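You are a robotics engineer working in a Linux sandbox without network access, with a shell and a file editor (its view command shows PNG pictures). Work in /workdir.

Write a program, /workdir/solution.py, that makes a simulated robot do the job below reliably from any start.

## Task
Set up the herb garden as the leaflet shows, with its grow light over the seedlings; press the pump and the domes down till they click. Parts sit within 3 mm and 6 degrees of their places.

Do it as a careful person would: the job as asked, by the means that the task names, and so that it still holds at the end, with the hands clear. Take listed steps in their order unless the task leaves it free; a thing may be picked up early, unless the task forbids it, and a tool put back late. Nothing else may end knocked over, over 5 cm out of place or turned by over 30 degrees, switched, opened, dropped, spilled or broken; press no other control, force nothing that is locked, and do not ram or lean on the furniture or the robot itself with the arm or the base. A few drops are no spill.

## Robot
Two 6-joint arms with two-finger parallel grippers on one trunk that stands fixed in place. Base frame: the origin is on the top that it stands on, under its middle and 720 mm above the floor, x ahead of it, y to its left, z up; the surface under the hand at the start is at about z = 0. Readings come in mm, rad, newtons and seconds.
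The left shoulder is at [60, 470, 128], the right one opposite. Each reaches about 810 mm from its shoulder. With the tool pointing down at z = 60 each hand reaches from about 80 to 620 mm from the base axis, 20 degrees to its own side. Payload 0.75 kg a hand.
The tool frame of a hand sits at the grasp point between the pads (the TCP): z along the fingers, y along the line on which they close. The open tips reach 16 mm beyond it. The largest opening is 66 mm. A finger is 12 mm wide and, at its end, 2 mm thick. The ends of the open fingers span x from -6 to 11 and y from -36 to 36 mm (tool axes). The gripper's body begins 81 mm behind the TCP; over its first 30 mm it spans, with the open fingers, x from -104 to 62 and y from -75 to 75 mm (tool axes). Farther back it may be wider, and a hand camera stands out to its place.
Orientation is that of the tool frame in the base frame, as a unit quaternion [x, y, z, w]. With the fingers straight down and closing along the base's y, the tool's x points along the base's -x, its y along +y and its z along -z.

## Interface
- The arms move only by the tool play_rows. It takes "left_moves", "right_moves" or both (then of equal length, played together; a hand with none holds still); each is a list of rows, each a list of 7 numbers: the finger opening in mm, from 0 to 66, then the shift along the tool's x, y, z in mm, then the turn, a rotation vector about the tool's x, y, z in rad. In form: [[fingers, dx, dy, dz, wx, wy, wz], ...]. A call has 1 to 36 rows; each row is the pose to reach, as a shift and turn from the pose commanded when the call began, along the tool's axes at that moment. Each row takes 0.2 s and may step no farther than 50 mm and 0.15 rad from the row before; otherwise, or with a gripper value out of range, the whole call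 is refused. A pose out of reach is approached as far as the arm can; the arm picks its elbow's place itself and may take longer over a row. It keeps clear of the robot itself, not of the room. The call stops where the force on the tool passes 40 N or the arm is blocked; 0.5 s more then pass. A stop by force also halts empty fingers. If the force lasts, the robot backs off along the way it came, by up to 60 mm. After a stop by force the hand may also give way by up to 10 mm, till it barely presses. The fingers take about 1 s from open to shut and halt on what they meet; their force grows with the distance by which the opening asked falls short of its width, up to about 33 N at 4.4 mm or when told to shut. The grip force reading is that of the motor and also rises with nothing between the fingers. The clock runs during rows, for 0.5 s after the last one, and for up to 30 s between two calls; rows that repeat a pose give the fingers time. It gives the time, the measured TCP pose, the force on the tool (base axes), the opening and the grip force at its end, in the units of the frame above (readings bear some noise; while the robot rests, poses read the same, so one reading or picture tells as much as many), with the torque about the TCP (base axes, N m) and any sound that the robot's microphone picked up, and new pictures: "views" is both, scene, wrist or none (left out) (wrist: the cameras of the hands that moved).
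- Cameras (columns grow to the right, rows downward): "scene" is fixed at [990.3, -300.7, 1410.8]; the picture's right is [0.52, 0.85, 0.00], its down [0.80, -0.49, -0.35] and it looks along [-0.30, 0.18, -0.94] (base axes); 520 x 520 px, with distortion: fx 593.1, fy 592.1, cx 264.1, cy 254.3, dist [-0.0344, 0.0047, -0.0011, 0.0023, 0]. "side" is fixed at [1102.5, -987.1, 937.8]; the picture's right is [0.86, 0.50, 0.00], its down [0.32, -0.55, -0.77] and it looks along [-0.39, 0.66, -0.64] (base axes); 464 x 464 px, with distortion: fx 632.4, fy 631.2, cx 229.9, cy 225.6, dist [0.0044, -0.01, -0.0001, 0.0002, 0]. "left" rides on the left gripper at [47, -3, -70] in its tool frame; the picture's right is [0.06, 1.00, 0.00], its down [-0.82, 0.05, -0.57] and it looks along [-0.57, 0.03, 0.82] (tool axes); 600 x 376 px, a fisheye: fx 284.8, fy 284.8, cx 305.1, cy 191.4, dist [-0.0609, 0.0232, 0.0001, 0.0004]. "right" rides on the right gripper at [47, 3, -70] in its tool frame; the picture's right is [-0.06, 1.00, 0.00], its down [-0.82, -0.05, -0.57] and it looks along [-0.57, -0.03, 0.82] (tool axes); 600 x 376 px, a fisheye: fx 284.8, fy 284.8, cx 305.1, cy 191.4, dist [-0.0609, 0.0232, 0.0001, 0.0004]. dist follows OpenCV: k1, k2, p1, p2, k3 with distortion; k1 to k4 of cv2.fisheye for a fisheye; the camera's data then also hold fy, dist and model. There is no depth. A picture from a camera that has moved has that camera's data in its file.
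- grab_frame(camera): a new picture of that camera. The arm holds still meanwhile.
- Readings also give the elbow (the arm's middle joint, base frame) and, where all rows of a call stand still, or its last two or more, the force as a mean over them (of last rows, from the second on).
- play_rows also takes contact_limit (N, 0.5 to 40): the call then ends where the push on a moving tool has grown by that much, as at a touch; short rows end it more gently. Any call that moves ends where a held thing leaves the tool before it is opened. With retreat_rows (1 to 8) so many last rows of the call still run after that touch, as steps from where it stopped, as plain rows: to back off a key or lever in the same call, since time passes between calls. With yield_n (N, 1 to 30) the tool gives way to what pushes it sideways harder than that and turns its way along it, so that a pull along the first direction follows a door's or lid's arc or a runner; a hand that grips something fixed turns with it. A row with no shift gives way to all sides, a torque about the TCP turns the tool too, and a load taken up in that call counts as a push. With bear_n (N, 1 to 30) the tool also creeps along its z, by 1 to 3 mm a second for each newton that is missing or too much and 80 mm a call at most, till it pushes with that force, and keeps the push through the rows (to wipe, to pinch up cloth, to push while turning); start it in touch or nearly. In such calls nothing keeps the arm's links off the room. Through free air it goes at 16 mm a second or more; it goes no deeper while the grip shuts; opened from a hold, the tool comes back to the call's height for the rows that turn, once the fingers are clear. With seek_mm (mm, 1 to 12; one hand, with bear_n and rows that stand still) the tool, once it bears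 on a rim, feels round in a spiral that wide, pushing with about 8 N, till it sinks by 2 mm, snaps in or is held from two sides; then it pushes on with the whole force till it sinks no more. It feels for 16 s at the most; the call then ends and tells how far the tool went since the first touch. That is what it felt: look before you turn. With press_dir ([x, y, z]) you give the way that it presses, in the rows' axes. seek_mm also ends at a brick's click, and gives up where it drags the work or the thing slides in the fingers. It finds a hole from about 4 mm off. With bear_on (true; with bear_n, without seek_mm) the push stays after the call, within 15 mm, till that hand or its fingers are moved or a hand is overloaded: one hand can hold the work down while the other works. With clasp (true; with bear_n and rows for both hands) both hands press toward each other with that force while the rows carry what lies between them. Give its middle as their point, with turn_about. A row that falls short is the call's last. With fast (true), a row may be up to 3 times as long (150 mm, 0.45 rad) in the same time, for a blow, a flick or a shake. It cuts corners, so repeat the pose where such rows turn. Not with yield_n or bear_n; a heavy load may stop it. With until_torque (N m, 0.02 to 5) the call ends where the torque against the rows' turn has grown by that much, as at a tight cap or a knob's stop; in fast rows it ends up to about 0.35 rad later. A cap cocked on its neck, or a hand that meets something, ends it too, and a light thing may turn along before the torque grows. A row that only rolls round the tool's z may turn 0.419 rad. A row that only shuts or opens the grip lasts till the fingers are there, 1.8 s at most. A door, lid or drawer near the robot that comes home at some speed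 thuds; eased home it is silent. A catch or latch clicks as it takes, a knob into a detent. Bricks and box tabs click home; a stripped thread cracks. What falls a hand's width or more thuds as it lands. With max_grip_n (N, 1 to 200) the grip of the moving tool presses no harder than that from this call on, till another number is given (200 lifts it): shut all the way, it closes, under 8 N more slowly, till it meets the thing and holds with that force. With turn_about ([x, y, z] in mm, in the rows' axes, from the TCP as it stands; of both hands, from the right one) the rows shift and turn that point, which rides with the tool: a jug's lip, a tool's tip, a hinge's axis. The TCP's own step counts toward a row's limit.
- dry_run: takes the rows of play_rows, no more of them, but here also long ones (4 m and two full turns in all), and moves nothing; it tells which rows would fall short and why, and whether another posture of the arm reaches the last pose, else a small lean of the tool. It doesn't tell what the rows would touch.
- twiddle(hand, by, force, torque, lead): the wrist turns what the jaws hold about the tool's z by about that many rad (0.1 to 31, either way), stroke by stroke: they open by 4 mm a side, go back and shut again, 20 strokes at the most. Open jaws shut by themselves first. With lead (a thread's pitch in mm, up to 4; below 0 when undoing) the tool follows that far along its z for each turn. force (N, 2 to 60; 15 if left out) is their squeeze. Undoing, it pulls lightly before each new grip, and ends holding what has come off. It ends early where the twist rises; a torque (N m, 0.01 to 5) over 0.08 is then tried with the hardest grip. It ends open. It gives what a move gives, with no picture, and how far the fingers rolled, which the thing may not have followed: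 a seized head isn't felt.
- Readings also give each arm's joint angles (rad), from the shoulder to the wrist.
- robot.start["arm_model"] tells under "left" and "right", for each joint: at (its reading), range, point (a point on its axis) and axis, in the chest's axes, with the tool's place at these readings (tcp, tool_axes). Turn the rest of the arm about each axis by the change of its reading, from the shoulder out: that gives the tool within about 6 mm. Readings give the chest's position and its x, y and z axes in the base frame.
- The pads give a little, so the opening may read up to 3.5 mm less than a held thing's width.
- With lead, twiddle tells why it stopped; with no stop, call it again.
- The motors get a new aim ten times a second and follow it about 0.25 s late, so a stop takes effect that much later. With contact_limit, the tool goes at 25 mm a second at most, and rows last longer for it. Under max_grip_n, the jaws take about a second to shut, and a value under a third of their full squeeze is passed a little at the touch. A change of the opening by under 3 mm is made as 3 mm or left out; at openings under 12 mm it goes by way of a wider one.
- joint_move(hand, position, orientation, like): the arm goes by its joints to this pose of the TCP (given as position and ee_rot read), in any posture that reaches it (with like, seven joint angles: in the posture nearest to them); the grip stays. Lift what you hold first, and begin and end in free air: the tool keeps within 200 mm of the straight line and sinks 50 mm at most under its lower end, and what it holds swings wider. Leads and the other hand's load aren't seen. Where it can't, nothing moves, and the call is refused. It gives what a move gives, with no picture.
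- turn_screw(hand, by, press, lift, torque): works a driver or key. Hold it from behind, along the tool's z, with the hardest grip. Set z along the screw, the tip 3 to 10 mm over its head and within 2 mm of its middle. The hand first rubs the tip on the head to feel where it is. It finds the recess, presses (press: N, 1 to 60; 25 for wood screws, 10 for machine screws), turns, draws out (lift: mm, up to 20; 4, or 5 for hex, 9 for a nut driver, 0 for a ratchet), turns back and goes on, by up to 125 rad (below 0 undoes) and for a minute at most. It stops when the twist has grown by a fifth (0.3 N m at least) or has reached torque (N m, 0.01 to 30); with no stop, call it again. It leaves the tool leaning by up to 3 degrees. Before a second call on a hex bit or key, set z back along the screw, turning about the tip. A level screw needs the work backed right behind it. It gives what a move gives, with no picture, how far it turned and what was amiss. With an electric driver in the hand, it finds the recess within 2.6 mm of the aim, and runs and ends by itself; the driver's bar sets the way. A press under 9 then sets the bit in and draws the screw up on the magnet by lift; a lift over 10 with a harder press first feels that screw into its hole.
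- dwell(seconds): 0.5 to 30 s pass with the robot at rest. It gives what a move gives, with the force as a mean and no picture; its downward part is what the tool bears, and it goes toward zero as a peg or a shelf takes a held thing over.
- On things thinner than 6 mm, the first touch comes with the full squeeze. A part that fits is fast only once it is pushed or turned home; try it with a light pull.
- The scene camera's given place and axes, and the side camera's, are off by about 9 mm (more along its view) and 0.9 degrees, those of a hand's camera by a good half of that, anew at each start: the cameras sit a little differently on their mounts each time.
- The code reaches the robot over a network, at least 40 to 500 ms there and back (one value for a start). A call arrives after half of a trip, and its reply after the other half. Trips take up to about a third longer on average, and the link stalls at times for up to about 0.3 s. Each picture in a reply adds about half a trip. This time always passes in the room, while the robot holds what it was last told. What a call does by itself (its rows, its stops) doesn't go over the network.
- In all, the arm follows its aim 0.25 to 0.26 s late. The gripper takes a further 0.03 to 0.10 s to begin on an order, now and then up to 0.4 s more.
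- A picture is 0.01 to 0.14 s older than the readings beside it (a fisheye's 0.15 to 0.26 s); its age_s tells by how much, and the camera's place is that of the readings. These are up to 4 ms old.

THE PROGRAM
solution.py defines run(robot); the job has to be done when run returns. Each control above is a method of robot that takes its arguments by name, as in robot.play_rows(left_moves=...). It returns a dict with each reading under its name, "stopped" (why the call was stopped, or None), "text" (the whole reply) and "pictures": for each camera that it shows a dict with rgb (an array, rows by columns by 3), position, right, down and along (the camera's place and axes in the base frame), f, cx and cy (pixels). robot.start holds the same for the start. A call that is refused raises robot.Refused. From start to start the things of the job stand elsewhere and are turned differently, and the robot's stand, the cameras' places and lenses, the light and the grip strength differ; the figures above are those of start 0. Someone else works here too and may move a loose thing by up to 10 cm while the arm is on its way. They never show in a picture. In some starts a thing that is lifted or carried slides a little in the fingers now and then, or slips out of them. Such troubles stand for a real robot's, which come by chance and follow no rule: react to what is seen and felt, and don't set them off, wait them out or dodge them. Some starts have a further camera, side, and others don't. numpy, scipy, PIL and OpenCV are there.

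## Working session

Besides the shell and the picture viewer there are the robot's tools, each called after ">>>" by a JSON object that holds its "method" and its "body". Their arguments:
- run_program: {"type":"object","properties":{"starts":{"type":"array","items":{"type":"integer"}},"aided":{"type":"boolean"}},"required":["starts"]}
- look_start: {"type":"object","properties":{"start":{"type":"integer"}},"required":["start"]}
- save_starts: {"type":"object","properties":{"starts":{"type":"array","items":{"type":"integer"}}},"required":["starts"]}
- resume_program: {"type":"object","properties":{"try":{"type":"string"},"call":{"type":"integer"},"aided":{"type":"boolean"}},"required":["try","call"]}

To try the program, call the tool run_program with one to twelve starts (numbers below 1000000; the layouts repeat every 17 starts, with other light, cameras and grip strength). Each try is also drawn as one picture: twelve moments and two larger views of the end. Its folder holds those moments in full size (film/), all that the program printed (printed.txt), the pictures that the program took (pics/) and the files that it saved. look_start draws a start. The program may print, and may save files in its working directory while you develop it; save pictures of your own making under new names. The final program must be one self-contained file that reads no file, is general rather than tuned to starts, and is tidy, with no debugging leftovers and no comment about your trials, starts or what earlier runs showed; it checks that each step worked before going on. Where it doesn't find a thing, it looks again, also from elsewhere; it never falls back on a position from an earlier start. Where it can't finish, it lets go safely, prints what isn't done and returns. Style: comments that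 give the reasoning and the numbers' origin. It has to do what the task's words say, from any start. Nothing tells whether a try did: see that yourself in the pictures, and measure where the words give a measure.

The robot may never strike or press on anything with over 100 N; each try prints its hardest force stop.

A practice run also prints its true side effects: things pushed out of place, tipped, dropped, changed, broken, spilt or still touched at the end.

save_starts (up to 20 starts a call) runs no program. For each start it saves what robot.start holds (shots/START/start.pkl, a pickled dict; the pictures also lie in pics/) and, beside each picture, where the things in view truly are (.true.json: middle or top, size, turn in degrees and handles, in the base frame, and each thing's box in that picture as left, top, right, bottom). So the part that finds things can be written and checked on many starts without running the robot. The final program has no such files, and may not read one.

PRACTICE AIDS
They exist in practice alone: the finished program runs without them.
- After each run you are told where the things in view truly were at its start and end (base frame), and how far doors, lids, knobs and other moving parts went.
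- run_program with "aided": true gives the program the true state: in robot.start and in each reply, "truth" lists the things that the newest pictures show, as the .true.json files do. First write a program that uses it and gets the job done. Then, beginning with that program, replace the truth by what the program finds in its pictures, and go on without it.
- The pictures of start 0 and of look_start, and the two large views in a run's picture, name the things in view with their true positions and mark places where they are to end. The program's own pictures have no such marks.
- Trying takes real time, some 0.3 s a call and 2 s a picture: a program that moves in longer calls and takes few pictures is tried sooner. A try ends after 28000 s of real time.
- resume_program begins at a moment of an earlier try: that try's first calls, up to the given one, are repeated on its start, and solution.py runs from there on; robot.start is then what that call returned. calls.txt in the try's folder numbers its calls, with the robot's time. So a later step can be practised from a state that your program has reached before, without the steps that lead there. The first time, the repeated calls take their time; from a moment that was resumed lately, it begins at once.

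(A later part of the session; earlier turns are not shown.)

```bash
cd /workdir && cat src/50_shapes.py src/55_parts.py
```

```text
# ------------------------------------------------------------------ shapes

COLOURS = ["dark", "white", "glass", "peat", "mint", "leaf", "red", "blue", "paper", "metal"]


class Shape:
    """A rigid thing as convex solids, for collisions and for what hides what, and as edges to fit."""

    def __init__(self):
        self.planes = np.zeros((0, 4))      # outward normal and offset of each face, solid by solid
        self.starts = []                    # each solid's first face
        self.colours = []                   # and its colour
        self.corners = np.zeros((0, 3))
        self.skin = np.zeros((0, 3))        # points on the surface, for when the thing is moved
        # For each point on an edge: place, direction, the two faces' normals, the radius of its
        # rounding, colour, the solid that it belongs to, and whether it shows only as an outline.
        self.edges = np.zeros((0, 16))

    def solid(self, corners, colour="dark", pitch=10):
        hull = ConvexHull(corners)
        self.starts.append(len(self.planes))
        self.colours.append(COLOURS.index(colour))
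        self.planes = np.vstack([self.planes, np.unique(hull.equations.round(4), axis=0)])
        self.corners = np.vstack([self.corners, corners])
        points = []
        for a, b, c in hull.points[hull.simplices]:
            count = int(max(norm(b - a), norm(c - a), norm(c - b)) / pitch * 2) + 1
            i, j = np.triu_indices(count + 1)
            points.append(a + np.outer(i, b - a) / count + np.outer(count - j, c - a) / count)
        points = np.vstack([hull.points[hull.vertices], *points])
        self.skin = np.vstack([self.skin, points[np.unique(np.round(points / pitch), axis=0, return_index=True)[1]]])
        return self

    def edge(self, points, direction, normal_a, normal_b, colour, rounding=0.0, smooth=False, owner=None):
        vectors = np.broadcast_arrays(points, direction, normal_a, normal_b)
        rest = [rounding, COLOURS.index(colour), len(self.starts) - 1 if owner is None else owner, smooth]
        self.edges = np.vstack([self.edges, np.c_[np.hstack(vectors), np.tile(rest, (len(points), 1))]])

    def box(self, low, high, colour="dark", rounding=0.0, solid=True, spacing=None, pitch=10):
        ends = np.array([low, high], float)
        if solid:
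            self.solid(np.array(list(itertools.product(*ends.T))), colour, pitch)
        for along in range(3) if spacing else ():
            length = ends[1, along] - ends[0, along]
            count = max(1, round((length - 2 * rounding) / spacing))
            for side_a, side_b in itertools.product((0, 1), repeat=2):
                a, b = (along + 1) % 3, (along + 2) % 3
                normal_a, normal_b = np.eye(3)[a] * (2 * side_a - 1), np.eye(3)[b] * (2 * side_b - 1)
                points = np.zeros((count, 3))
                points[:, along] = ends[0, along] + rounding + (length - 2 * rounding) * (np.arange(count) + 0.5) / count
                points[:, a], points[:, b] = ends[side_a, a], ends[side_b, b]
                self.edge(points - rounding * (normal_a + normal_b), np.eye(3)[along], normal_a, normal_b,
                          colour, rounding, owner=None if solid else -1)
        return self

    def revolved(self, profile, colour, centre=(0, 0), solid=True, rings=None, rounding=0.0, outline=True):
        """A body round an upright axis; the profile lists (radius, height) from the bottom up."""
        profile, centre = np.array(profile, float), np.r_[centre, 0]
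        if solid:
            angles = np.arange(12) * np.pi / 6
            self.solid(np.array([centre + [1.02 * r * np.cos(a), 1.02 * r * np.sin(a), z] for r, z in profile for a in angles]), colour)
        owner = None if solid else -1
        slopes = unit(np.diff(profile, axis=0))
        normals = np.vstack([[0, -1], slopes[:, ::-1] * [1, -1], [0, 1]])

        def spun(vector, angles):
            return np.c_[vector[0] * np.cos(angles), vector[0] * np.sin(angles), np.full(len(angles), vector[1])]

        for k in range(len(profile)) if rings is None else rings:
            count = int(np.clip(2.5 * profile[k, 0], 16, 48))
            angles = np.arange(count) * 2 * np.pi / count
            inset = rounding * (normals[k] + normals[k + 1]) / (1 + normals[k] @ normals[k + 1])
            self.edge(centre + spun(profile[k] - inset, angles), spun([1, 0], angles + np.pi / 2), spun(normals[k], angles),
                      spun(normals[k + 1], angles), colour, rounding, 0 < k < len(profile) - 1, owner)
        angles = np.arange(36) * np.pi / 18
        for k, slope in enumerate(slopes if outline else ()):
            count = round(norm(profile[k + 1] - profile[k]) / 3.5)
            for share in (np.arange(count) + 0.5) / max(count, 1):
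                self.edge(centre + spun(profile[k] + share * (profile[k + 1] - profile[k]), angles), spun(slope, angles),
                          spun(normals[k + 1], angles - np.pi / 36), spun(normals[k + 1], angles + np.pi / 36), colour, 0, True, owner)
        return self

    def round_hole(self, centre, radius, face, colour):
        """The rim of a hole in a face that looks up (1) or down (-1)."""
        count = int(np.clip(2.5 * radius, 16, 40))
        angles = np.arange(count) * 2 * np.pi / count
        out = np.c_[np.cos(angles), np.sin(angles), np.zeros(count)]
        self.edge(centre + radius * out, np.cross(Z, out), -out, face * Z, colour)
        return self

    def walls(self, centre, inner, outer, height, colour, spacing, foot=False):
        """Four walls round a hole, given by their half widths. The rounded corners give no edges, and the
        foot does only where another colour begins."""
        for out in (X, -X, Y, -Y):
            along = np.cross(Z, out)
            near, far, length = np.abs(out[:2]) @ inner, np.abs(out[:2]) @ outer, np.abs(along[:2]) @ inner
            self.solid(np.array([centre + a * out + b * along + c * Z for a in (near, far) for c in (0, height)
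                                 for b in (-length - far + near, length + far - near)]), colour)
            count = int(2 * length / spacing)
            row = centre + np.outer((2 * np.arange(count) + 1) / count - 1, along) * (length - 0.4 * spacing)
            for (reach, side), (level, face) in itertools.product(((near, -out), (far, out)), ((height, Z), (0, -Z))[:1 + foot]):
                self.edge(row + reach * out + level * Z, along, side, face, colour)
        return self

    def distance(self, points):
        """At least how far points lie outside the shape."""
        return np.maximum.reduceat(points @ self.planes[:, :3].T + self.planes[:, 3], self.starts, axis=-1).min(-1)

    def crossings(self, eye, points):
        """Where the lines from the eye (0) through the points (1) enter each solid; inf for a miss."""
        slope = (points - eye) @ self.planes[:, :3].T + 1e-9
        at = -(self.planes[:, :3] @ eye + self.planes[:, 3]) / slope
        enter = np.maximum.reduceat(np.where(slope < 0, at, 0), self.starts, axis=1)
        leave = np.minimum.reduceat(np.where(slope > 0, at, np.inf), self.starts, axis=1)
        return np.where(enter < leave, enter, np.inf)


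class Thing:
    """A shape at a pose. It may be a copy, which keeps where its original was at some moment."""

    def __init__(self, kind, frame, shape=None, original=None):
        self.kind, self.pose, self.original = kind, frame, original or self
        self.shape = shape or SHAPES[kind]
        self.shown = 0          # how many points of its outline the pictures of the last fit could show
        self.support = 0.0      # the share of them that they bore out
        self.supports = []      # the same picture by picture; near 1 where one shows little of it
        self.low, self.high = self.shape.corners.min(0), self.shape.corners.max(0)
        self.middle = (self.low + self.high) / 2
        self.radius = norm(self.shape.corners - self.middle).max()

    @property
    def centre(self):
        return apply(self.pose, self.middle)

    @property
    def corners(self):
        return apply(self.pose, self.shape.corners)

    @property
    def foot(self):
        """The corners of its underside, in its own frame."""
        return self.shape.corners[self.shape.corners[:, 2] < 1]

    def distance(self, points, cap):
        """How far the points lie outside; only distances under the cap are worked out."""
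        result = np.full(points.shape[:-1], float(cap))
        own = local(self.pose, points)
        near = ((own > self.low - cap) & (own < self.high + cap)).all(-1)
        if near.any():
            result[near] = np.minimum(self.shape.distance(own[near]), cap)
        return result

    def in_sight_lines(self, eye, points):
        rays, to_middle = unit(points - eye), self.centre - eye
        along = np.maximum(rays @ to_middle, 0)
        return to_middle @ to_middle - along ** 2 < self.radius ** 2


# ------------------------------------------------------------------- parts
# The sizes are measured from close-up pictures. A part's origin is the middle of its underside as
# it stands in the garden. The tank's x runs from the light's socket toward the float's tube.

RIM, FLOOR, DECK_TOP = 85.0, 6.0, 80.0
SOCKET, TUBE = np.array([-138.5, 0, 0]), np.array([102.8, -32.9, 0])
HOLES = (-68.0, 0.0, 68.0)
LEAFLET_LEAN = 0.55


def tank_shape(closed):
    shape = Shape().box((-122, -55, 0), (122, 55, 2), "white")
    shape.walls(0 * Z, (121.4, 54), (124.8, 57.5), RIM, "white", 7)
    shape.walls(SOCKET, (10.25, 10.25), (14, 14), RIM, "white", 3.5)
    shape.box(SOCKET + [-14, -14, 0], SOCKET + [14, 14, RIM - 8], "white", rounding=0.9, spacing=5.1)
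    if closed:
        return shape.box((-120, -53, DECK_TOP - 4), (120, 53, DECK_TOP), "mint")
    shape.walls(FLOOR * Z, (21.15, 16.15), (24.3, 19.3), 6, "mint", 3.5, foot=True)
    return shape.revolved([(14.2, FLOOR), (14.2, 28)], "red", TUBE[:2]).round_hole(TUBE + 28 * Z, 11.8, 1, "red")


def deck_shape():
    shape = Shape().box((-120.3, -53.3, 0), (120.3, 53.3, 3.7), "mint", spacing=7)
    for height, face in ((0, -1), (3.7, 1)):
        shape.round_hole(TUBE + height * Z, 5.6, face, "mint")
        for x in HOLES:
            shape.round_hole(np.array([x, 0, height]), 24.4, face, "mint")
    for x in (111, -111):
        shape.box((x - 2.9, -13.5, 3.7), (x + 2.9, 13.5, 21.8), "mint", rounding=0.9, spacing=3.9, pitch=5)
    return shape


def leaflet_shape():
    """The sheet leans back on its stand; the origin is the middle of its foot."""
    back = unit([-LEAFLET_LEAN, 0, 1])
    face, top = np.cross(Y, back), back * 265 / back[2]
    shape = Shape().solid(np.array([corner + y * Y for corner in (0 * X, top, top * [1, 0, 0]) for y in (-210, 210)]), "paper")
    shape.edge(np.outer(np.arange(-200, 201, 10), Y), Y, face, -Z, "paper")
    for sign in (1, -1):
        shape.edge(np.outer(np.arange(10, 300, 10), back) + sign * 210 * Y, back, face, -face + sign * 0.01 * Y, "paper")
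    return shape


SHAPES = {
    "tank": tank_shape(False),
    "closed tank": tank_shape(True),
    "deck": deck_shape(),
    "leaflet": leaflet_shape(),
    "pump": Shape().box((-20, -15, 0), (20, 15, 23.3), "dark", rounding=2.5, spacing=2.9, pitch=5)
                   .revolved([(4.2, 23.3), (4.2, 31)], "blue"),
    "float": Shape().revolved([(10.65, 0), (10.65, 17.2)], "white", rounding=1.5)
                    .revolved([(3.85, 17.2), (3.85, 105)], "red", rounding=2.5),
    "pot": Shape().revolved([(16, 0), (23.3, 40)], "dark").revolved([(27.5, 40), (27.5, 43)], "dark")
                  .revolved([(23.2, 43), (23.2, 55)], "dark").round_hole(55 * Z, 20.3, 1, "dark"),
    "seedling": Shape().revolved([(12.9, 0), (19.1, 39), (19.1, 56)], "peat", rounding=1)
                       .revolved([(6, 60), (16, 67), (14, 75)], "leaf", rings=[], outline=False),
    "dome": Shape().revolved([(26.5, 0), (26.5, 30), (18.3, 47.4), (10, 50)], "glass", rings=[0, 1, 2])
                   .revolved([(6.8, 50), (6.8, 61.5)], "mint", rounding=1),
    "light": Shape().box((-9, -9, 0), (9, 9, 197), "metal", spacing=6.1)
                    .box((-8.5, -8.4, 197), (228.5, 8.4, 213), "white", rounding=1.5, spacing=6.1),
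}
ROUND = ("float", "pot", "seedling", "dome")

# The ways in which each thing can rest on the table, the usual ones first.
ON_SIDE, OVER = rot_x(-90 * DEG), rot_x(180 * DEG)
RESTS = {
    "tank": [np.eye(3)], "closed tank": [np.eye(3)], "deck": [np.eye(3)], "leaflet": [np.eye(3)],
    "pump": [np.eye(3), ON_SIDE, rot_y(90 * DEG), rot_x(153 * DEG)],
    "float": [rot_y(lean * DEG) for lean in (0, 94.5, 22, 42, 62)],      # in the tank, it can lean on a wall
    "pot": [np.eye(3), rot_y(76 * DEG), OVER],
    "seedling": [np.eye(3), rot_y(81 * DEG)],
    "dome": [np.eye(3), rot_y(90 * DEG), rot_y(115 * DEG)],
    "light": [ON_SIDE, ON_SIDE.T],
}


def resting(kind, axes, place):
    """The pose in which a thing, so turned, has its middle over a place and its lowest point at its height."""
    corners = SHAPES[kind].corners @ axes.T
    middle = (corners.min(0) + corners.max(0)) / 2
    return pose(place - np.r_[middle[:2], corners[:, 2].min()], axes)


@functools.cache
def hand_shape(opening, whole=True):
    """The two fingers; if whole, also the rail, the camera, the bracket opposite to it and the wrist."""
    shape = Shape()
    sections = ((16, (-4, 9), (0, 2)), (0, (-9, 12), (0.5, 8)), (-42, (-25, 23), (4, 26)),
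                (-55, (-30, 28), (5, 27)), (-80, (-24, 24), (5, 27)))
    for sign in (1, -1):
        shape.solid(np.array([[x, sign * (opening / 2 + y), z] for z, xs, ys in sections for x in xs for y in ys]), pitch=7)
    if whole:
        shape.box((-30, -77, -100), (30, 77, -79), pitch=12).box((30, -22, -111), (62, 22, -70), pitch=12)
        shape.box((-104, -27, -150), (-30, 27, -90), pitch=18).box((-35, -32, -220), (35, 32, -100), pitch=24)
    return shape


LINK = Shape().box((-35, -38, -25), (35, 38, 310), pitch=100)       # the forearm, or the upper arm

# Where a part is taken: the point between the pads, the line on which they close, the width there,
# how far the fingertips go beyond that point, and a cost that puts the better grips first.
GRIPS = {
    "pump": [((0, 0, 18), axis, width, depth, cost + (8 - depth) / 10) for depth in (8, 4) for axis, width, cost in ((Y, 30, 0), (X, 40, 0.2))],
    "float": [((0, 0, 96), Y, 7.7, 8, 0), ((0, 0, 70), Y, 7.7, 6, 0.3), ((0, 0, 10), Y, 21, 4, 0.6)],
    "deck": [((x, 0, 14), X, 5.6, depth, (7 - depth) / 8) for x in (111, -111) for depth in (7, 3.5)],
    "pot": [((0, 0, 41.5), Y, 55, 6, 0)],
    "seedling": [((0, 0, 48), Y, 38.2, 6, 0)],
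    "dome": [((0, 0, 57), Y, 13.6, depth, (5 - depth) / 8) for depth in (5, 2.5)] + [((0, 0, 22), Y, 53, 6, 2)],
    "light": [(site, axis, 17, depth, (10 - depth) / 12) for depth in (10, 4.5) for site, axes in
              [((x, 0, 205), (Y, Z)) for x in (30, 60, 90, 130)] + [((0, 0, z), (X, Y)) for z in (80, 115, 145, 175)] for axis in axes],
    "tank": [((x, y, RIM - 6), Y, 3.5, 6, abs(x) / 40) for x in (-40, -10, 20) for y in (55.7, -55.7)],
}
BALANCE = {"light": np.array([55.0, 0, 150]), "deck": np.zeros(3)}      # the long parts' centres of weight

# For each part: its height in the tank's frame, and the squeeze (N), which is light for the plants and the thin pots.
LEVEL = {"pump": FLOOR, "float": FLOOR, "deck": 76, "pot": 40, "seedling": 43, "dome": 83, "light": 29.5}
SQUEEZE = {"pump": 200, "float": 20, "deck": 200, "pot": 10, "seedling": 5, "dome": 200, "light": 200, "tank": 200}
# The heights over its place at which a part meets a mouth that it has to enter: the deck first meets the
# float's stem and then the rim. From the height CLEAR, a dome also clears the leaves.
MOUTHS = {"pump": (6,), "float": (22,), "deck": (35, 9), "pot": (40,), "seedling": (52,), "dome": (12,), "light": (55.5,)}
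CLEAR = {kind: mouths[0] + 12 for kind, mouths in MOUTHS.items()} | {"dome": 45}
# The deck's top and the pot's brim, in the frame of the part that goes in: fingers stay above them.
GUARD = {"pot": 40, "seedling": 52}
```

```bash
cd /workdir && cat src/60_vision.py src/65_search.py
```

```text
# ------------------------------------------------------------------ vision

def ramp(value, zero, one):
    return np.clip((value - zero) / (one - zero), 0, 1)


def likeness(colour, tint):
    """How much (0 to 1) tints look like a colour. A tint is log(red / green), log(blue / green) and
    the brightness over that of the table, whose wood reads about (0.25, -0.31, 1)."""
    red, blue, bright = tint[..., 0], tint[..., 1], tint[..., 2]
    warm = red - blue
    grey = ramp(warm, 0.26, 0.1) * ramp(red, -0.26, -0.16) * ramp(blue, 0.35, 0.2)
    if colour == "dark":
        return grey * ramp(bright, 1.15, 0.85)
    if colour == "white":
        return grey * ramp(bright, 0.7, 1.1)
    if colour == "glass":
        return ramp(warm, 0.42, 0.22) * ramp(red, -0.26, -0.16) * ramp(bright, 0.7, 1.1)
    if colour == "peat":
        return ramp(warm, 0.08, 0.2) * ramp(warm, 0.6, 0.42) * ramp(bright, 0.9, 0.62)
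    if colour == "mint":
        return ramp(red, -0.12, -0.26) * ramp(blue, -0.46, -0.34) * ramp(blue, 0.02, -0.07)
    if colour == "leaf":
        return ramp(red, -0.12, -0.3) * ramp(blue, -0.32, -0.48)
    if colour == "red":
        return ramp(red, 0.42, 0.7)
    if colour == "blue":
        return ramp(blue, 0.18, 0.36) * ramp(red, -0.1, -0.25)
    if colour == "paper":               # with all its print, it is anything but wood
        return ramp(warm, 0.4, 0.25)
    return np.full(red.shape, 0.5)      # bare metal mirrors whatever is near


def tints(view):
    """The picture's tints, less the camera's colour cast; the wood in view sets the exposure."""
    if "tints" not in view.cache:
        logs = np.log(cv2.GaussianBlur(view.rgb.astype(np.float32), (0, 0), 0.7) + 6)
        tint = np.stack([logs[..., 0] - logs[..., 1], logs[..., 2] - logs[..., 1], np.exp(logs[..., 1])], -1)
        some = tint[::6, ::6].reshape(-1, 3)
        wood = some[(some[:, 0] > 0.1) & (some[:, 0] < 0.45) & (some[:, 1] < -0.15)]
        tint[..., :2] -= view.cast
        tint[..., 2] /= np.clip(np.median(wood[:, 2]), 80, 150) if len(wood) > 100 else 115
        view.cache["tints"] = tint
    return view.cache["tints"]


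def colour_cast(views):
    """The tint of the white things on the table: the tank, the leaflet and the light."""
    white = []
    for view in views:
        pixels = np.mgrid[4:view.rgb.shape[1]:4, 4:view.rgb.shape[0]:4].reshape(2, -1).T
        on_table = (view.rays(pixels)[:, 2] < -0.5) & (view.at_height(pixels, 0)[:, 0] < 680)
        colours = view.rgb[pixels[on_table, 1], pixels[on_table, 0]] + 6.0
        colours = colours[(colours[:, 1] > 140) & (colours.max(1) < 255)]
        white.append(np.log(colours[:, [0, 2]] / colours[:, 1:2]))
    white, cast = np.vstack(white), np.zeros(2)
    for within in (0.2, 0.15, 0.1, 0.07):
        near = norm(white - cast) < within
        cast = np.median(white[near], 0) if near.sum() > 50 else cast
    return cast


def free_pixels(view):
    """Where the picture shows neither a hand nor the black beyond the fisheye's circle."""
    if "free" not in view.cache:
        pixels = np.mgrid[2:view.rgb.shape[0]:4, 2:view.rgb.shape[1]:4][::-1].transpose(1, 2, 0)
        rays = view.rays(pixels.reshape(-1, 2))
        free = (rays @ view.pose[:3, 2] > 0.57) & ~hidden(view.place, view.place + 600 * rays, view.cover)
        free = cv2.erode(free.reshape(pixels.shape[:2]).astype(np.uint8), np.ones((5, 5), np.uint8))
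        view.cache["free"] = cv2.resize(free, view.rgb.shape[1::-1], interpolation=cv2.INTER_NEAREST)
    return view.cache["free"]


def sample(image, pixels):
    flat = pixels.reshape(-1, pixels.shape[-2], 2).astype(np.float32)
    values = cv2.remap(image, flat, None, cv2.INTER_LINEAR, borderMode=cv2.BORDER_REPLICATE)
    return values.reshape(pixels.shape[:-1] + image.shape[2:])


def in_picture(view, points, border=4):
    seen = local(view.pose, points)
    pixels = view.pixels_of(seen)
    inside = ((pixels > border) & (pixels < np.array(view.rgb.shape[1::-1]) - border - 1)).all(-1)
    return inside & (seen[..., 2] > 0.57 * norm(seen))      # the fisheye's circle ends at about 58 degrees


def hidden(eye, points, things):
    """Which points the things hide from the eye."""
    result = np.zeros(len(points), bool)
    for thing in things:
        near = thing.in_sight_lines(eye, points) & ~result
        if near.any():
            entry = thing.shape.crossings(local(thing.pose, eye), local(thing.pose, points[near])).min(1)
            result[near] = (1 - entry) * norm(points[near] - eye) > 2
    return result


def contour(shape, frame, view, others):
    """The visible points of a shape's edges: their places, the directions across them (outward),
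    their colours, and whether the same colour lies beyond."""
    eye = local(frame, view.place)
    edges = shape.edges
    sight = unit(eye - edges[:, :3])
    facing_a, facing_b = np.sum(edges[:, 6:9] * sight, 1), np.sum(edges[:, 9:12] * sight, 1)
    crease = (np.minimum(facing_a, facing_b) > 0.15) & (edges[:, 15] == 0) & (edges[:, 12] < 1)
    chosen = np.flatnonzero(((facing_a > 0) != (facing_b > 0)) | crease)
    edges, sight, crease = edges[chosen], sight[chosen], crease[chosen]
    out = np.cross(edges[:, 3:6], sight)
    usable = norm(out) > 0.3
    out = unit(out) * np.sign(np.sum(out * (edges[:, 6:9] + edges[:, 9:12]), 1))[:, None]
    points = edges[:, :3] + out * edges[:, 12:13]
    entry = shape.crossings(eye, points + out * np.where(crease, 0, 1.0)[:, None])
    entry[edges[:, 14:15] == np.arange(entry.shape[1])] = np.inf
    usable &= (entry.min(1) - 1) * norm(points - eye) > np.where(crease, -1.5, 0.5)
    alike = crease | (np.isfinite(entry.min(1)) & (np.array(shape.colours)[entry.argmin(1)] == edges[:, 13]))
    points, out = apply(frame, points), out @ frame[:3, :3].T
    usable &= in_picture(view, points)
    margin = out * (3 * norm(points - view.place) / view.focal[0])[:, None]
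    for probe in (points + margin, points - margin):
        usable[usable] = ~hidden(view.place, probe[usable], others)
    return points[usable], out[usable], edges[usable, 13].astype(int), alike[usable]


def edge_offsets(view, points, out, colours, alike, reach):
    """How far outward (mm) of each contour point the picture's edge lies, the size of a pixel there,
    and how clear (0 to 1) the edge is. The search goes so many mm either way."""
    pixel = norm(points - view.place) / view.focal[0]
    span = max(2.5, reach / np.median(pixel))
    step = max(0.5, span / 16)
    offsets = np.arange(-round((span + 2) / step), round((span + 2) / step) + 1) * step
    tint = sample(tints(view), view.project(points[:, None] + out[:, None] * (pixel[:, None] * offsets)[..., None]))
    like = np.zeros(tint.shape[:2])
    for colour in set(colours):
        like[colours == colour] = likeness(COLOURS[colour], tint[colours == colour])
    root = np.sqrt(tint[..., 2:]) * np.exp(0.5 * np.concatenate([tint[..., :2], 0 * tint[..., :1]], -1))
    gap = max(1, round(1.75 / step))
    slope = norm(np.gradient(root, axis=1))[:, gap:-gap] / step
    inside, outside = like[:, :-2 * gap], like[:, 2 * gap:]
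    fitting = np.where(alike[:, None], 0.4 * np.maximum(inside, outside), inside * (1 - 0.7 * outside))
    clear = slope / (slope + 0.04) * fitting
    peak = (slope[:, 1:-1] >= slope[:, :-2]) & (slope[:, 1:-1] > slope[:, 2:])
    offsets = offsets[gap:-gap]
    score = clear[:, 1:-1] * peak * np.exp(-0.5 * (offsets[1:-1] / span) ** 2)
    rows, best = np.arange(len(points)), score.argmax(1) + 1
    before, at, after = slope[rows, best - 1], slope[rows, best], slope[rows, best + 1]
    fine = np.clip(0.5 * (before - after) / np.minimum(before - 2 * at + after, -1e-9), -0.5, 0.5)
    return (offsets[best] + fine * step) * pixel, pixel, clear[rows, best] * (score.max(1) > 0)


class Freedom:
    """How far things may move together in a fit: turns about the pivot's axes (degrees), then shifts along them.
    With an anchor, that counts from this pose of the first thing, so that fit after fit can't drift off."""

    def __init__(self, things, pivot, spread, anchor=None):
        self.things, self.pivot = list(things), pivot
        self.spread = np.array(spread) * ([DEG] * 3 + [1] * 3)
        back = np.eye(4) if anchor is None else inverse(pivot) @ anchor @ inverse(things[0].pose) @ pivot
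        self.home = twist_to(np.eye(4), back)


def screens(thing, view, scenery):
    return [other for other in scenery + view.cover if other.original is not thing]


def fit(freedoms, views, scenery, reaches, slack=0.7):
    """Move things until their edges lie on those in the pictures, seeking so far (mm) in each round.
    Each camera may give way by its slack (mm), so that what one picture shows keeps its relative place.
    Leaves each thing's support, and gives the poses to which the cameras gave way."""
    things = {thing: thing.pose for freedom in freedoms for thing in freedom.things}
    pivots = [freedom.pivot for freedom in freedoms] + [view.pose for view in views]
    # The last unknowns are how much fatter each thing looks in each picture: blur moves outlines by a third of a pixel.
    spread = np.concatenate([freedom.spread for freedom in freedoms]
                            + [give * np.array([0.003] * 3 + [1] * 3) for give in np.broadcast_to(slack, len(views))]
                            + [np.full(len(things) * len(views), 0.3)])
    state, home = np.zeros((2, len(spread)))
    home[:6 * len(freedoms)] = np.ravel([freedom.home for freedom in freedoms])
    columns = {thing: [k for k, freedom in enumerate(freedoms) if thing in freedom.things] for thing in things}
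    for reach in reaches:
        slopes, found = [np.zeros((0, len(state)))], [np.zeros((0, 6))]
        for (k, thing), (i, view) in itertools.product(enumerate(things), enumerate(views)):
            points, out, colours, alike = contour(thing.shape, thing.pose, view, screens(thing, view, scenery))
            if len(points) < 3:
                continue
            slope = np.zeros((len(points), len(state)))
            for column in columns[thing] + [len(freedoms) + i]:
                across = out @ pivots[column][:3, :3] * (1 if column < len(freedoms) else -1)
                slope[:, 6 * column:6 * column + 6] = np.c_[np.cross(local(pivots[column], points), across), across]
            offset, pixel, clear = edge_offsets(view, points, out, colours, alike, reach)
            fat = 6 * len(pivots) + k * len(views) + i
            slope[:, fat] = pixel * ~alike
            slopes.append(slope)
            found.append(np.c_[offset - slope[:, fat] * state[fat], pixel, clear, alike, np.tile([k, i], (len(points), 1))])
        slopes, (offset, pixel, clear, alike, thing_of, view_of) = np.vstack(slopes), np.vstack(found).T
        change = np.zeros(len(state))
        for width in (0.8, 0.5, 0.35):
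            # Neighbouring edge points share their errors, so each counts as a third.
            weight = clear / 3 / (pixel ** 2 + 0.1) / (1 + ((offset - slopes @ change) / np.maximum(width * reach, 0.6 * pixel)) ** 2)
            change = np.linalg.solve(slopes.T @ (slopes * weight[:, None]) + np.diag(spread ** -2.0),
                                     slopes.T @ (weight * offset) + (home - state) / spread ** 2)
        state += change
        moved = [pivot @ twisted(np.eye(4), twist) for pivot, twist in zip(pivots, state[:6 * len(pivots)].reshape(-1, 6))]
        for thing, start in things.items():
            thing.pose = start
            for column in columns[thing][::-1]:
                thing.pose = moved[column] @ inverse(pivots[column]) @ thing.pose
        for view, camera in zip(views, moved[len(freedoms):]):
            view.pose = camera
    for view, camera in zip(views, pivots[len(freedoms):]):
        view.pose = camera
    good = np.minimum(clear / 0.25, 1) * np.exp(-0.5 * ((offset - slopes @ change) / np.hypot(0.8, pixel)) ** 2)
    for k, thing in enumerate(things):
        outline = (thing_of == k) & (alike == 0)
        thing.shown, thing.support = outline.sum(), good[outline].sum() / (outline.sum() + 5)
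        thing.supports = [(good[outline & (view_of == i)].sum() + 5) / ((outline & (view_of == i)).sum() + 5) for i in range(len(views))]
    return moved[len(freedoms):]


# ------------------------------------------------------------------ search
# A point inside a thing shows the thing's colour in every picture, while other points do so only
# in some. So the mean likeness over all pictures fills a volume in which the shapes can be sought.

VOXEL = np.array([5.0, 5.0, 7.0])


@functools.cache
def template(kind, rest):
    """Points in and round a resting thing, with the colour to test and the weight of each."""
    shape, frame = SHAPES[kind], resting(kind, RESTS[kind][rest], np.zeros(3))
    corners = apply(frame, shape.corners)
    low, high = corners.min(0) - [16, 16, -1.5], np.minimum(corners.max(0) + [16, 16, 0], [999, 999, 95])
    points = np.random.default_rng(0).uniform(low, high, (30000, 3))
    own = local(frame, points)
    depths = np.maximum.reduceat(own @ shape.planes[:, :3].T + shape.planes[:, 3], shape.starts, axis=1)
    colours = np.array(shape.colours)[depths.argmin(1)]
    colours[colours == COLOURS.index("metal")] = COLOURS.index("white")      # from above it mirrors the ceiling
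    hull = ConvexHull(shape.corners).equations
    inside = depths.min(1) < 0
    outside = (depths.min(1) > 5) & (depths.min(1) < 16) & (((own @ hull[:, :3].T + hull[:, 3]).max(1) > 5) | (kind == "light"))
    if kind == "leaflet":       # only the sheet counts, and its ends tell as much as its long foot
        before = own @ unit([1, 0, LEAFLET_LEAN])
        inside &= before > -10
        outside &= (before > -10) & ((np.abs(own[:, 1]) > 213) | (np.arange(len(own)) % 16 == 0))
    chosen, weights = [], []
    for colour in np.unique(colours[inside]):
        # A small piece of a rare colour tells more than its size would have it.
        piece = np.flatnonzero(inside & (colours == colour))
        chosen += list(piece[:100])
        weights += [len(piece) ** 0.3 / len(piece[:100])] * len(piece[:100])
    rim = np.flatnonzero(outside)[:130]
    return (points[np.r_[chosen, rim]], colours[np.r_[chosen, rim]],
            np.r_[np.array(weights) / np.sum(weights), np.full(len(rim), -0.8 / len(rim))])


class Volume:
    """How much each colour fills the space over a part of the table."""

    def __init__(self, views, low, high, base):
        self.views, self.base = views, base
        self.low = np.r_[low, base + VOXEL[2] / 2]
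        size = np.r_[np.ceil((np.array(high) - low) / VOXEL[:2]), 14].astype(int)
        self.points = (self.low + np.indices(size).reshape(3, -1).T * VOXEL).astype(np.float32)
        filled = np.zeros((len(COLOURS), len(self.points)), np.float32)
        count = np.full(len(self.points), 0.3, np.float32)
        for view in views:
            seen = local(view.pose, self.points)
            index = np.flatnonzero(seen[:, 2] > 0.57 * norm(seen))
            column, row = np.round(view.pixels_of(seen[index])).astype(int).T
            inside = np.flatnonzero((column >= 0) & (row >= 0) & (column < view.rgb.shape[1]) & (row < view.rgb.shape[0]))
            inside = inside[free_pixels(view)[row[inside], column[inside]] > 0]
            index, tint = index[inside], tints(view)[row[inside], column[inside]]
            weight = np.minimum(300 / norm(seen[index]), 1.3) ** 2
            count[index] += weight
            for k, colour in enumerate(COLOURS[:-1]):
                filled[k, index] += weight * likeness(colour, tint)
        for shoulder in SHOULDER.values():      # the arms' dark feet are no parts
            filled[:, norm(self.points[:, :2] - shoulder[:2]) < 150] = 0
        self.filled = (filled / count).reshape(-1, *size)
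        self.filled[COLOURS.index("paper")] **= 4       # so vague a colour counts only where all pictures agree

    def take_out(self, thing):
        """What a known thing explains can't be another."""
        own = local(thing.pose, self.points)
        filled = self.filled.reshape(len(COLOURS), -1)
        taken = np.flatnonzero(((own > thing.low - 5) & (own < thing.high + 5)).all(1))
        if thing.kind == "tank":        # the space between its walls looks white from all sides
            filled[np.ix_([COLOURS.index("white"), COLOURS.index("paper")], taken)] = 0
        colours = np.arange(len(COLOURS)) if thing.kind == "leaflet" else np.r_[thing.shape.colours, COLOURS.index("paper")]
        filled[np.ix_(np.unique(colours), taken[thing.shape.distance(own[taken]) < 5])] = 0

    def guesses(self, kind, last):
        """Poses in which the shape fits best, with their scores, best first. If the thing's last pose is given, places
        more than 110 mm from it count for less, and a tank is taken to be turned much the same way."""
        margin = int(Thing(kind, np.eye(4)).radius / VOXEL[0]) + 6
        length, width, height = self.filled.shape[1:]
        padded = {colour: np.pad(self.filled[colour].transpose(2, 0, 1), ((0, 0), (margin,) * 2, (margin,) * 2))
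                  for colour in np.unique(template(kind, 0)[1])}
        found, prior = [], np.zeros((length, width), np.float32)
        if last is not None:
            centre = apply(last, Thing(kind, last).middle)
            prior -= 0.002 * np.maximum(norm(self.points[::height, :2] - centre[:2]) - 110, 0).reshape(length, width)
        for rest, axes in enumerate(RESTS[kind]):
            points, colours, weights = template(kind, rest)
            turns = 1 if kind in ROUND and abs(axes[2, 2]) > 0.99 else 72 if margin > 20 else 18
            yaws = np.arange(turns) * 2 * np.pi / turns
            if kind == "leaflet":       # it stands with its back to the trunk
                yaws = np.arange(-25, 26, 5) * DEG
            elif "tank" in kind and last is not None:
                yaws = np.arctan2(last[1, 0], last[0, 0]) + np.arange(-15, 16, 5) * DEG
            for yaw in yaws:
                cells = np.round(points @ rot_z(yaw).T / VOXEL - [0, 0, 0.5]).astype(int) + [margin, margin, 0]
                score = prior.copy()
                for (i, j, k), colour, weight in zip(cells, colours, weights.astype(np.float32)):
                    score += weight * padded[colour][min(k, height - 1), i:i + length, j:j + width]
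                best = np.unravel_index(score.argmax(), score.shape)
                place = np.r_[self.low[:2] + best * VOXEL[:2], self.base]
                found.append((float(score[best]), resting(kind, rot_z(yaw) @ axes, place)))
        return sorted(found, key=lambda guess: -guess[0])


def turn_between(kind, a, b):
    """The angle between two poses of a thing, as far as its symmetry lets it show."""
    if kind in ROUND:
        return angle_between(a[:3, 2], b[:3, 2])
    twins = [b, b @ pose(axes=rot_z(np.pi))] if kind == "pump" else [b]
    return min(norm(twist_to(a, twin)[:3]) for twin in twins)


def best_views(thing, views, scenery, most):
    """The views that show the most of a thing, from the closest."""
    worth = [len(contour(thing.shape, thing.pose, view, screens(thing, view, scenery))[0]) / norm(thing.centre - view.place) for view in views]
    return [views[i] for i in np.argsort(worth)[::-1][:most] if worth[i] > 0]


def presence(thing, views, scenery):
    """How much the pictures show the thing's own colours where it is thought to be; None if they don't show that place."""
    points, colours, weights = template(thing.kind, 0)
    inside = weights > 0
    points = apply(thing.pose @ inverse(resting(thing.kind, RESTS[thing.kind][0], np.zeros(3))), points[inside])
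    colours, weights, shown, total = colours[inside], weights[inside], 0.0, 0.0
    for view in views:
        seen = in_picture(view, points) & (norm(points - view.place) < 450)
        seen[seen] = ~hidden(view.place, points[seen], screens(thing, view, scenery))
        if seen.any():
            tint = sample(tints(view), view.project(points[seen])[None])[0]
            shown += sum((weights[seen] * likeness(COLOURS[colour], tint))[colours[seen] == colour].sum() for colour in set(colours))
            total += weights[seen].sum()
    return shown / total if total > 0.5 else None


def set_way_round(deck, views, scenery):
    """A deck is the same either way round but for its small hole; turn it to where the pictures show that."""
    angles = np.arange(12) * np.pi / 6
    ring = np.c_[np.cos(angles), np.sin(angles), 0 * angles]
    spots = np.vstack([TUBE + 1.5 * ring + 2 * Z, TUBE + 10 * ring + 4 * Z])
    frames, votes = (deck.pose, deck.pose @ pose(axes=rot_z(np.pi))), np.zeros(2)
    for (k, frame), view in itertools.product(enumerate(frames), views):
        points = apply(frame, spots)
        sight = view.place - points[0]
        if (angle_between(sight, frame[:3, 2]) < 1 and in_picture(view, points).all()
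                and not hidden(view.place, points, screens(deck, view, scenery)).any()):
            mint = likeness("mint", sample(tints(view), view.project(points)[None])[0])
            votes[k] += np.median(mint[12:]) * (0.6 - mint[:12].mean()) * min(220 / norm(sight), 1) ** 2
    if votes[1] > votes[0] + 0.15:
        deck.pose = frames[1]


def search(kind, volume, scenery, last=None):
    """The best candidate for a thing in the volume, fitted to the pictures, or None."""
    guesses = volume.guesses(kind, last)
    least = max(0.12 if last is None else 0.03, 0.65 * guesses[0][0])
    tried, best, best_merit = [], None, 0.0
    for score, frame in sorted(guesses, key=lambda guess: guess[1][2, 2] < 0.99):       # upright is always tried
        twin = len(guesses) > 7 and any(turn_between(kind, frame, other) < 0.6 and norm(frame[:3, 3] - other[:3, 3]) < 40 for other in tried)
        if score < least or twin or len(tried) == 7 or (best and best.support > 0.8):
            continue
        tried.append(frame)
        thing = Thing(kind, frame)
        views = best_views(thing, volume.views, scenery, 5)
        tilt = {"tank": 0.3, "closed tank": 0.3, "leaflet": 0.3, "deck": 4, "light": 3}.get(kind, 12)
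        wide = 4 if kind == "leaflet" else 2 if "tank" in kind else 1
        freedom = Freedom([thing], pose(thing.centre), [tilt, tilt, 10, 6 * wide, 6 * wide, 4])
        fit([freedom], views, scenery, np.geomspace(9 * wide, 1.5, 6 + wide), 1.2)
        shown = (presence(thing, views, scenery) or 0) > (0.25 if "tank" in kind else 0.4)      # shade greys the tank's white
        if thing.support > (0.4 if kind == "dome" else 0.5) and shown and thing.support + 0.5 * score > best_merit:
            best, best_merit = thing, thing.support + 0.5 * score
    if best and kind == "deck":
        set_way_round(best, volume.views, scenery)
    return best
```

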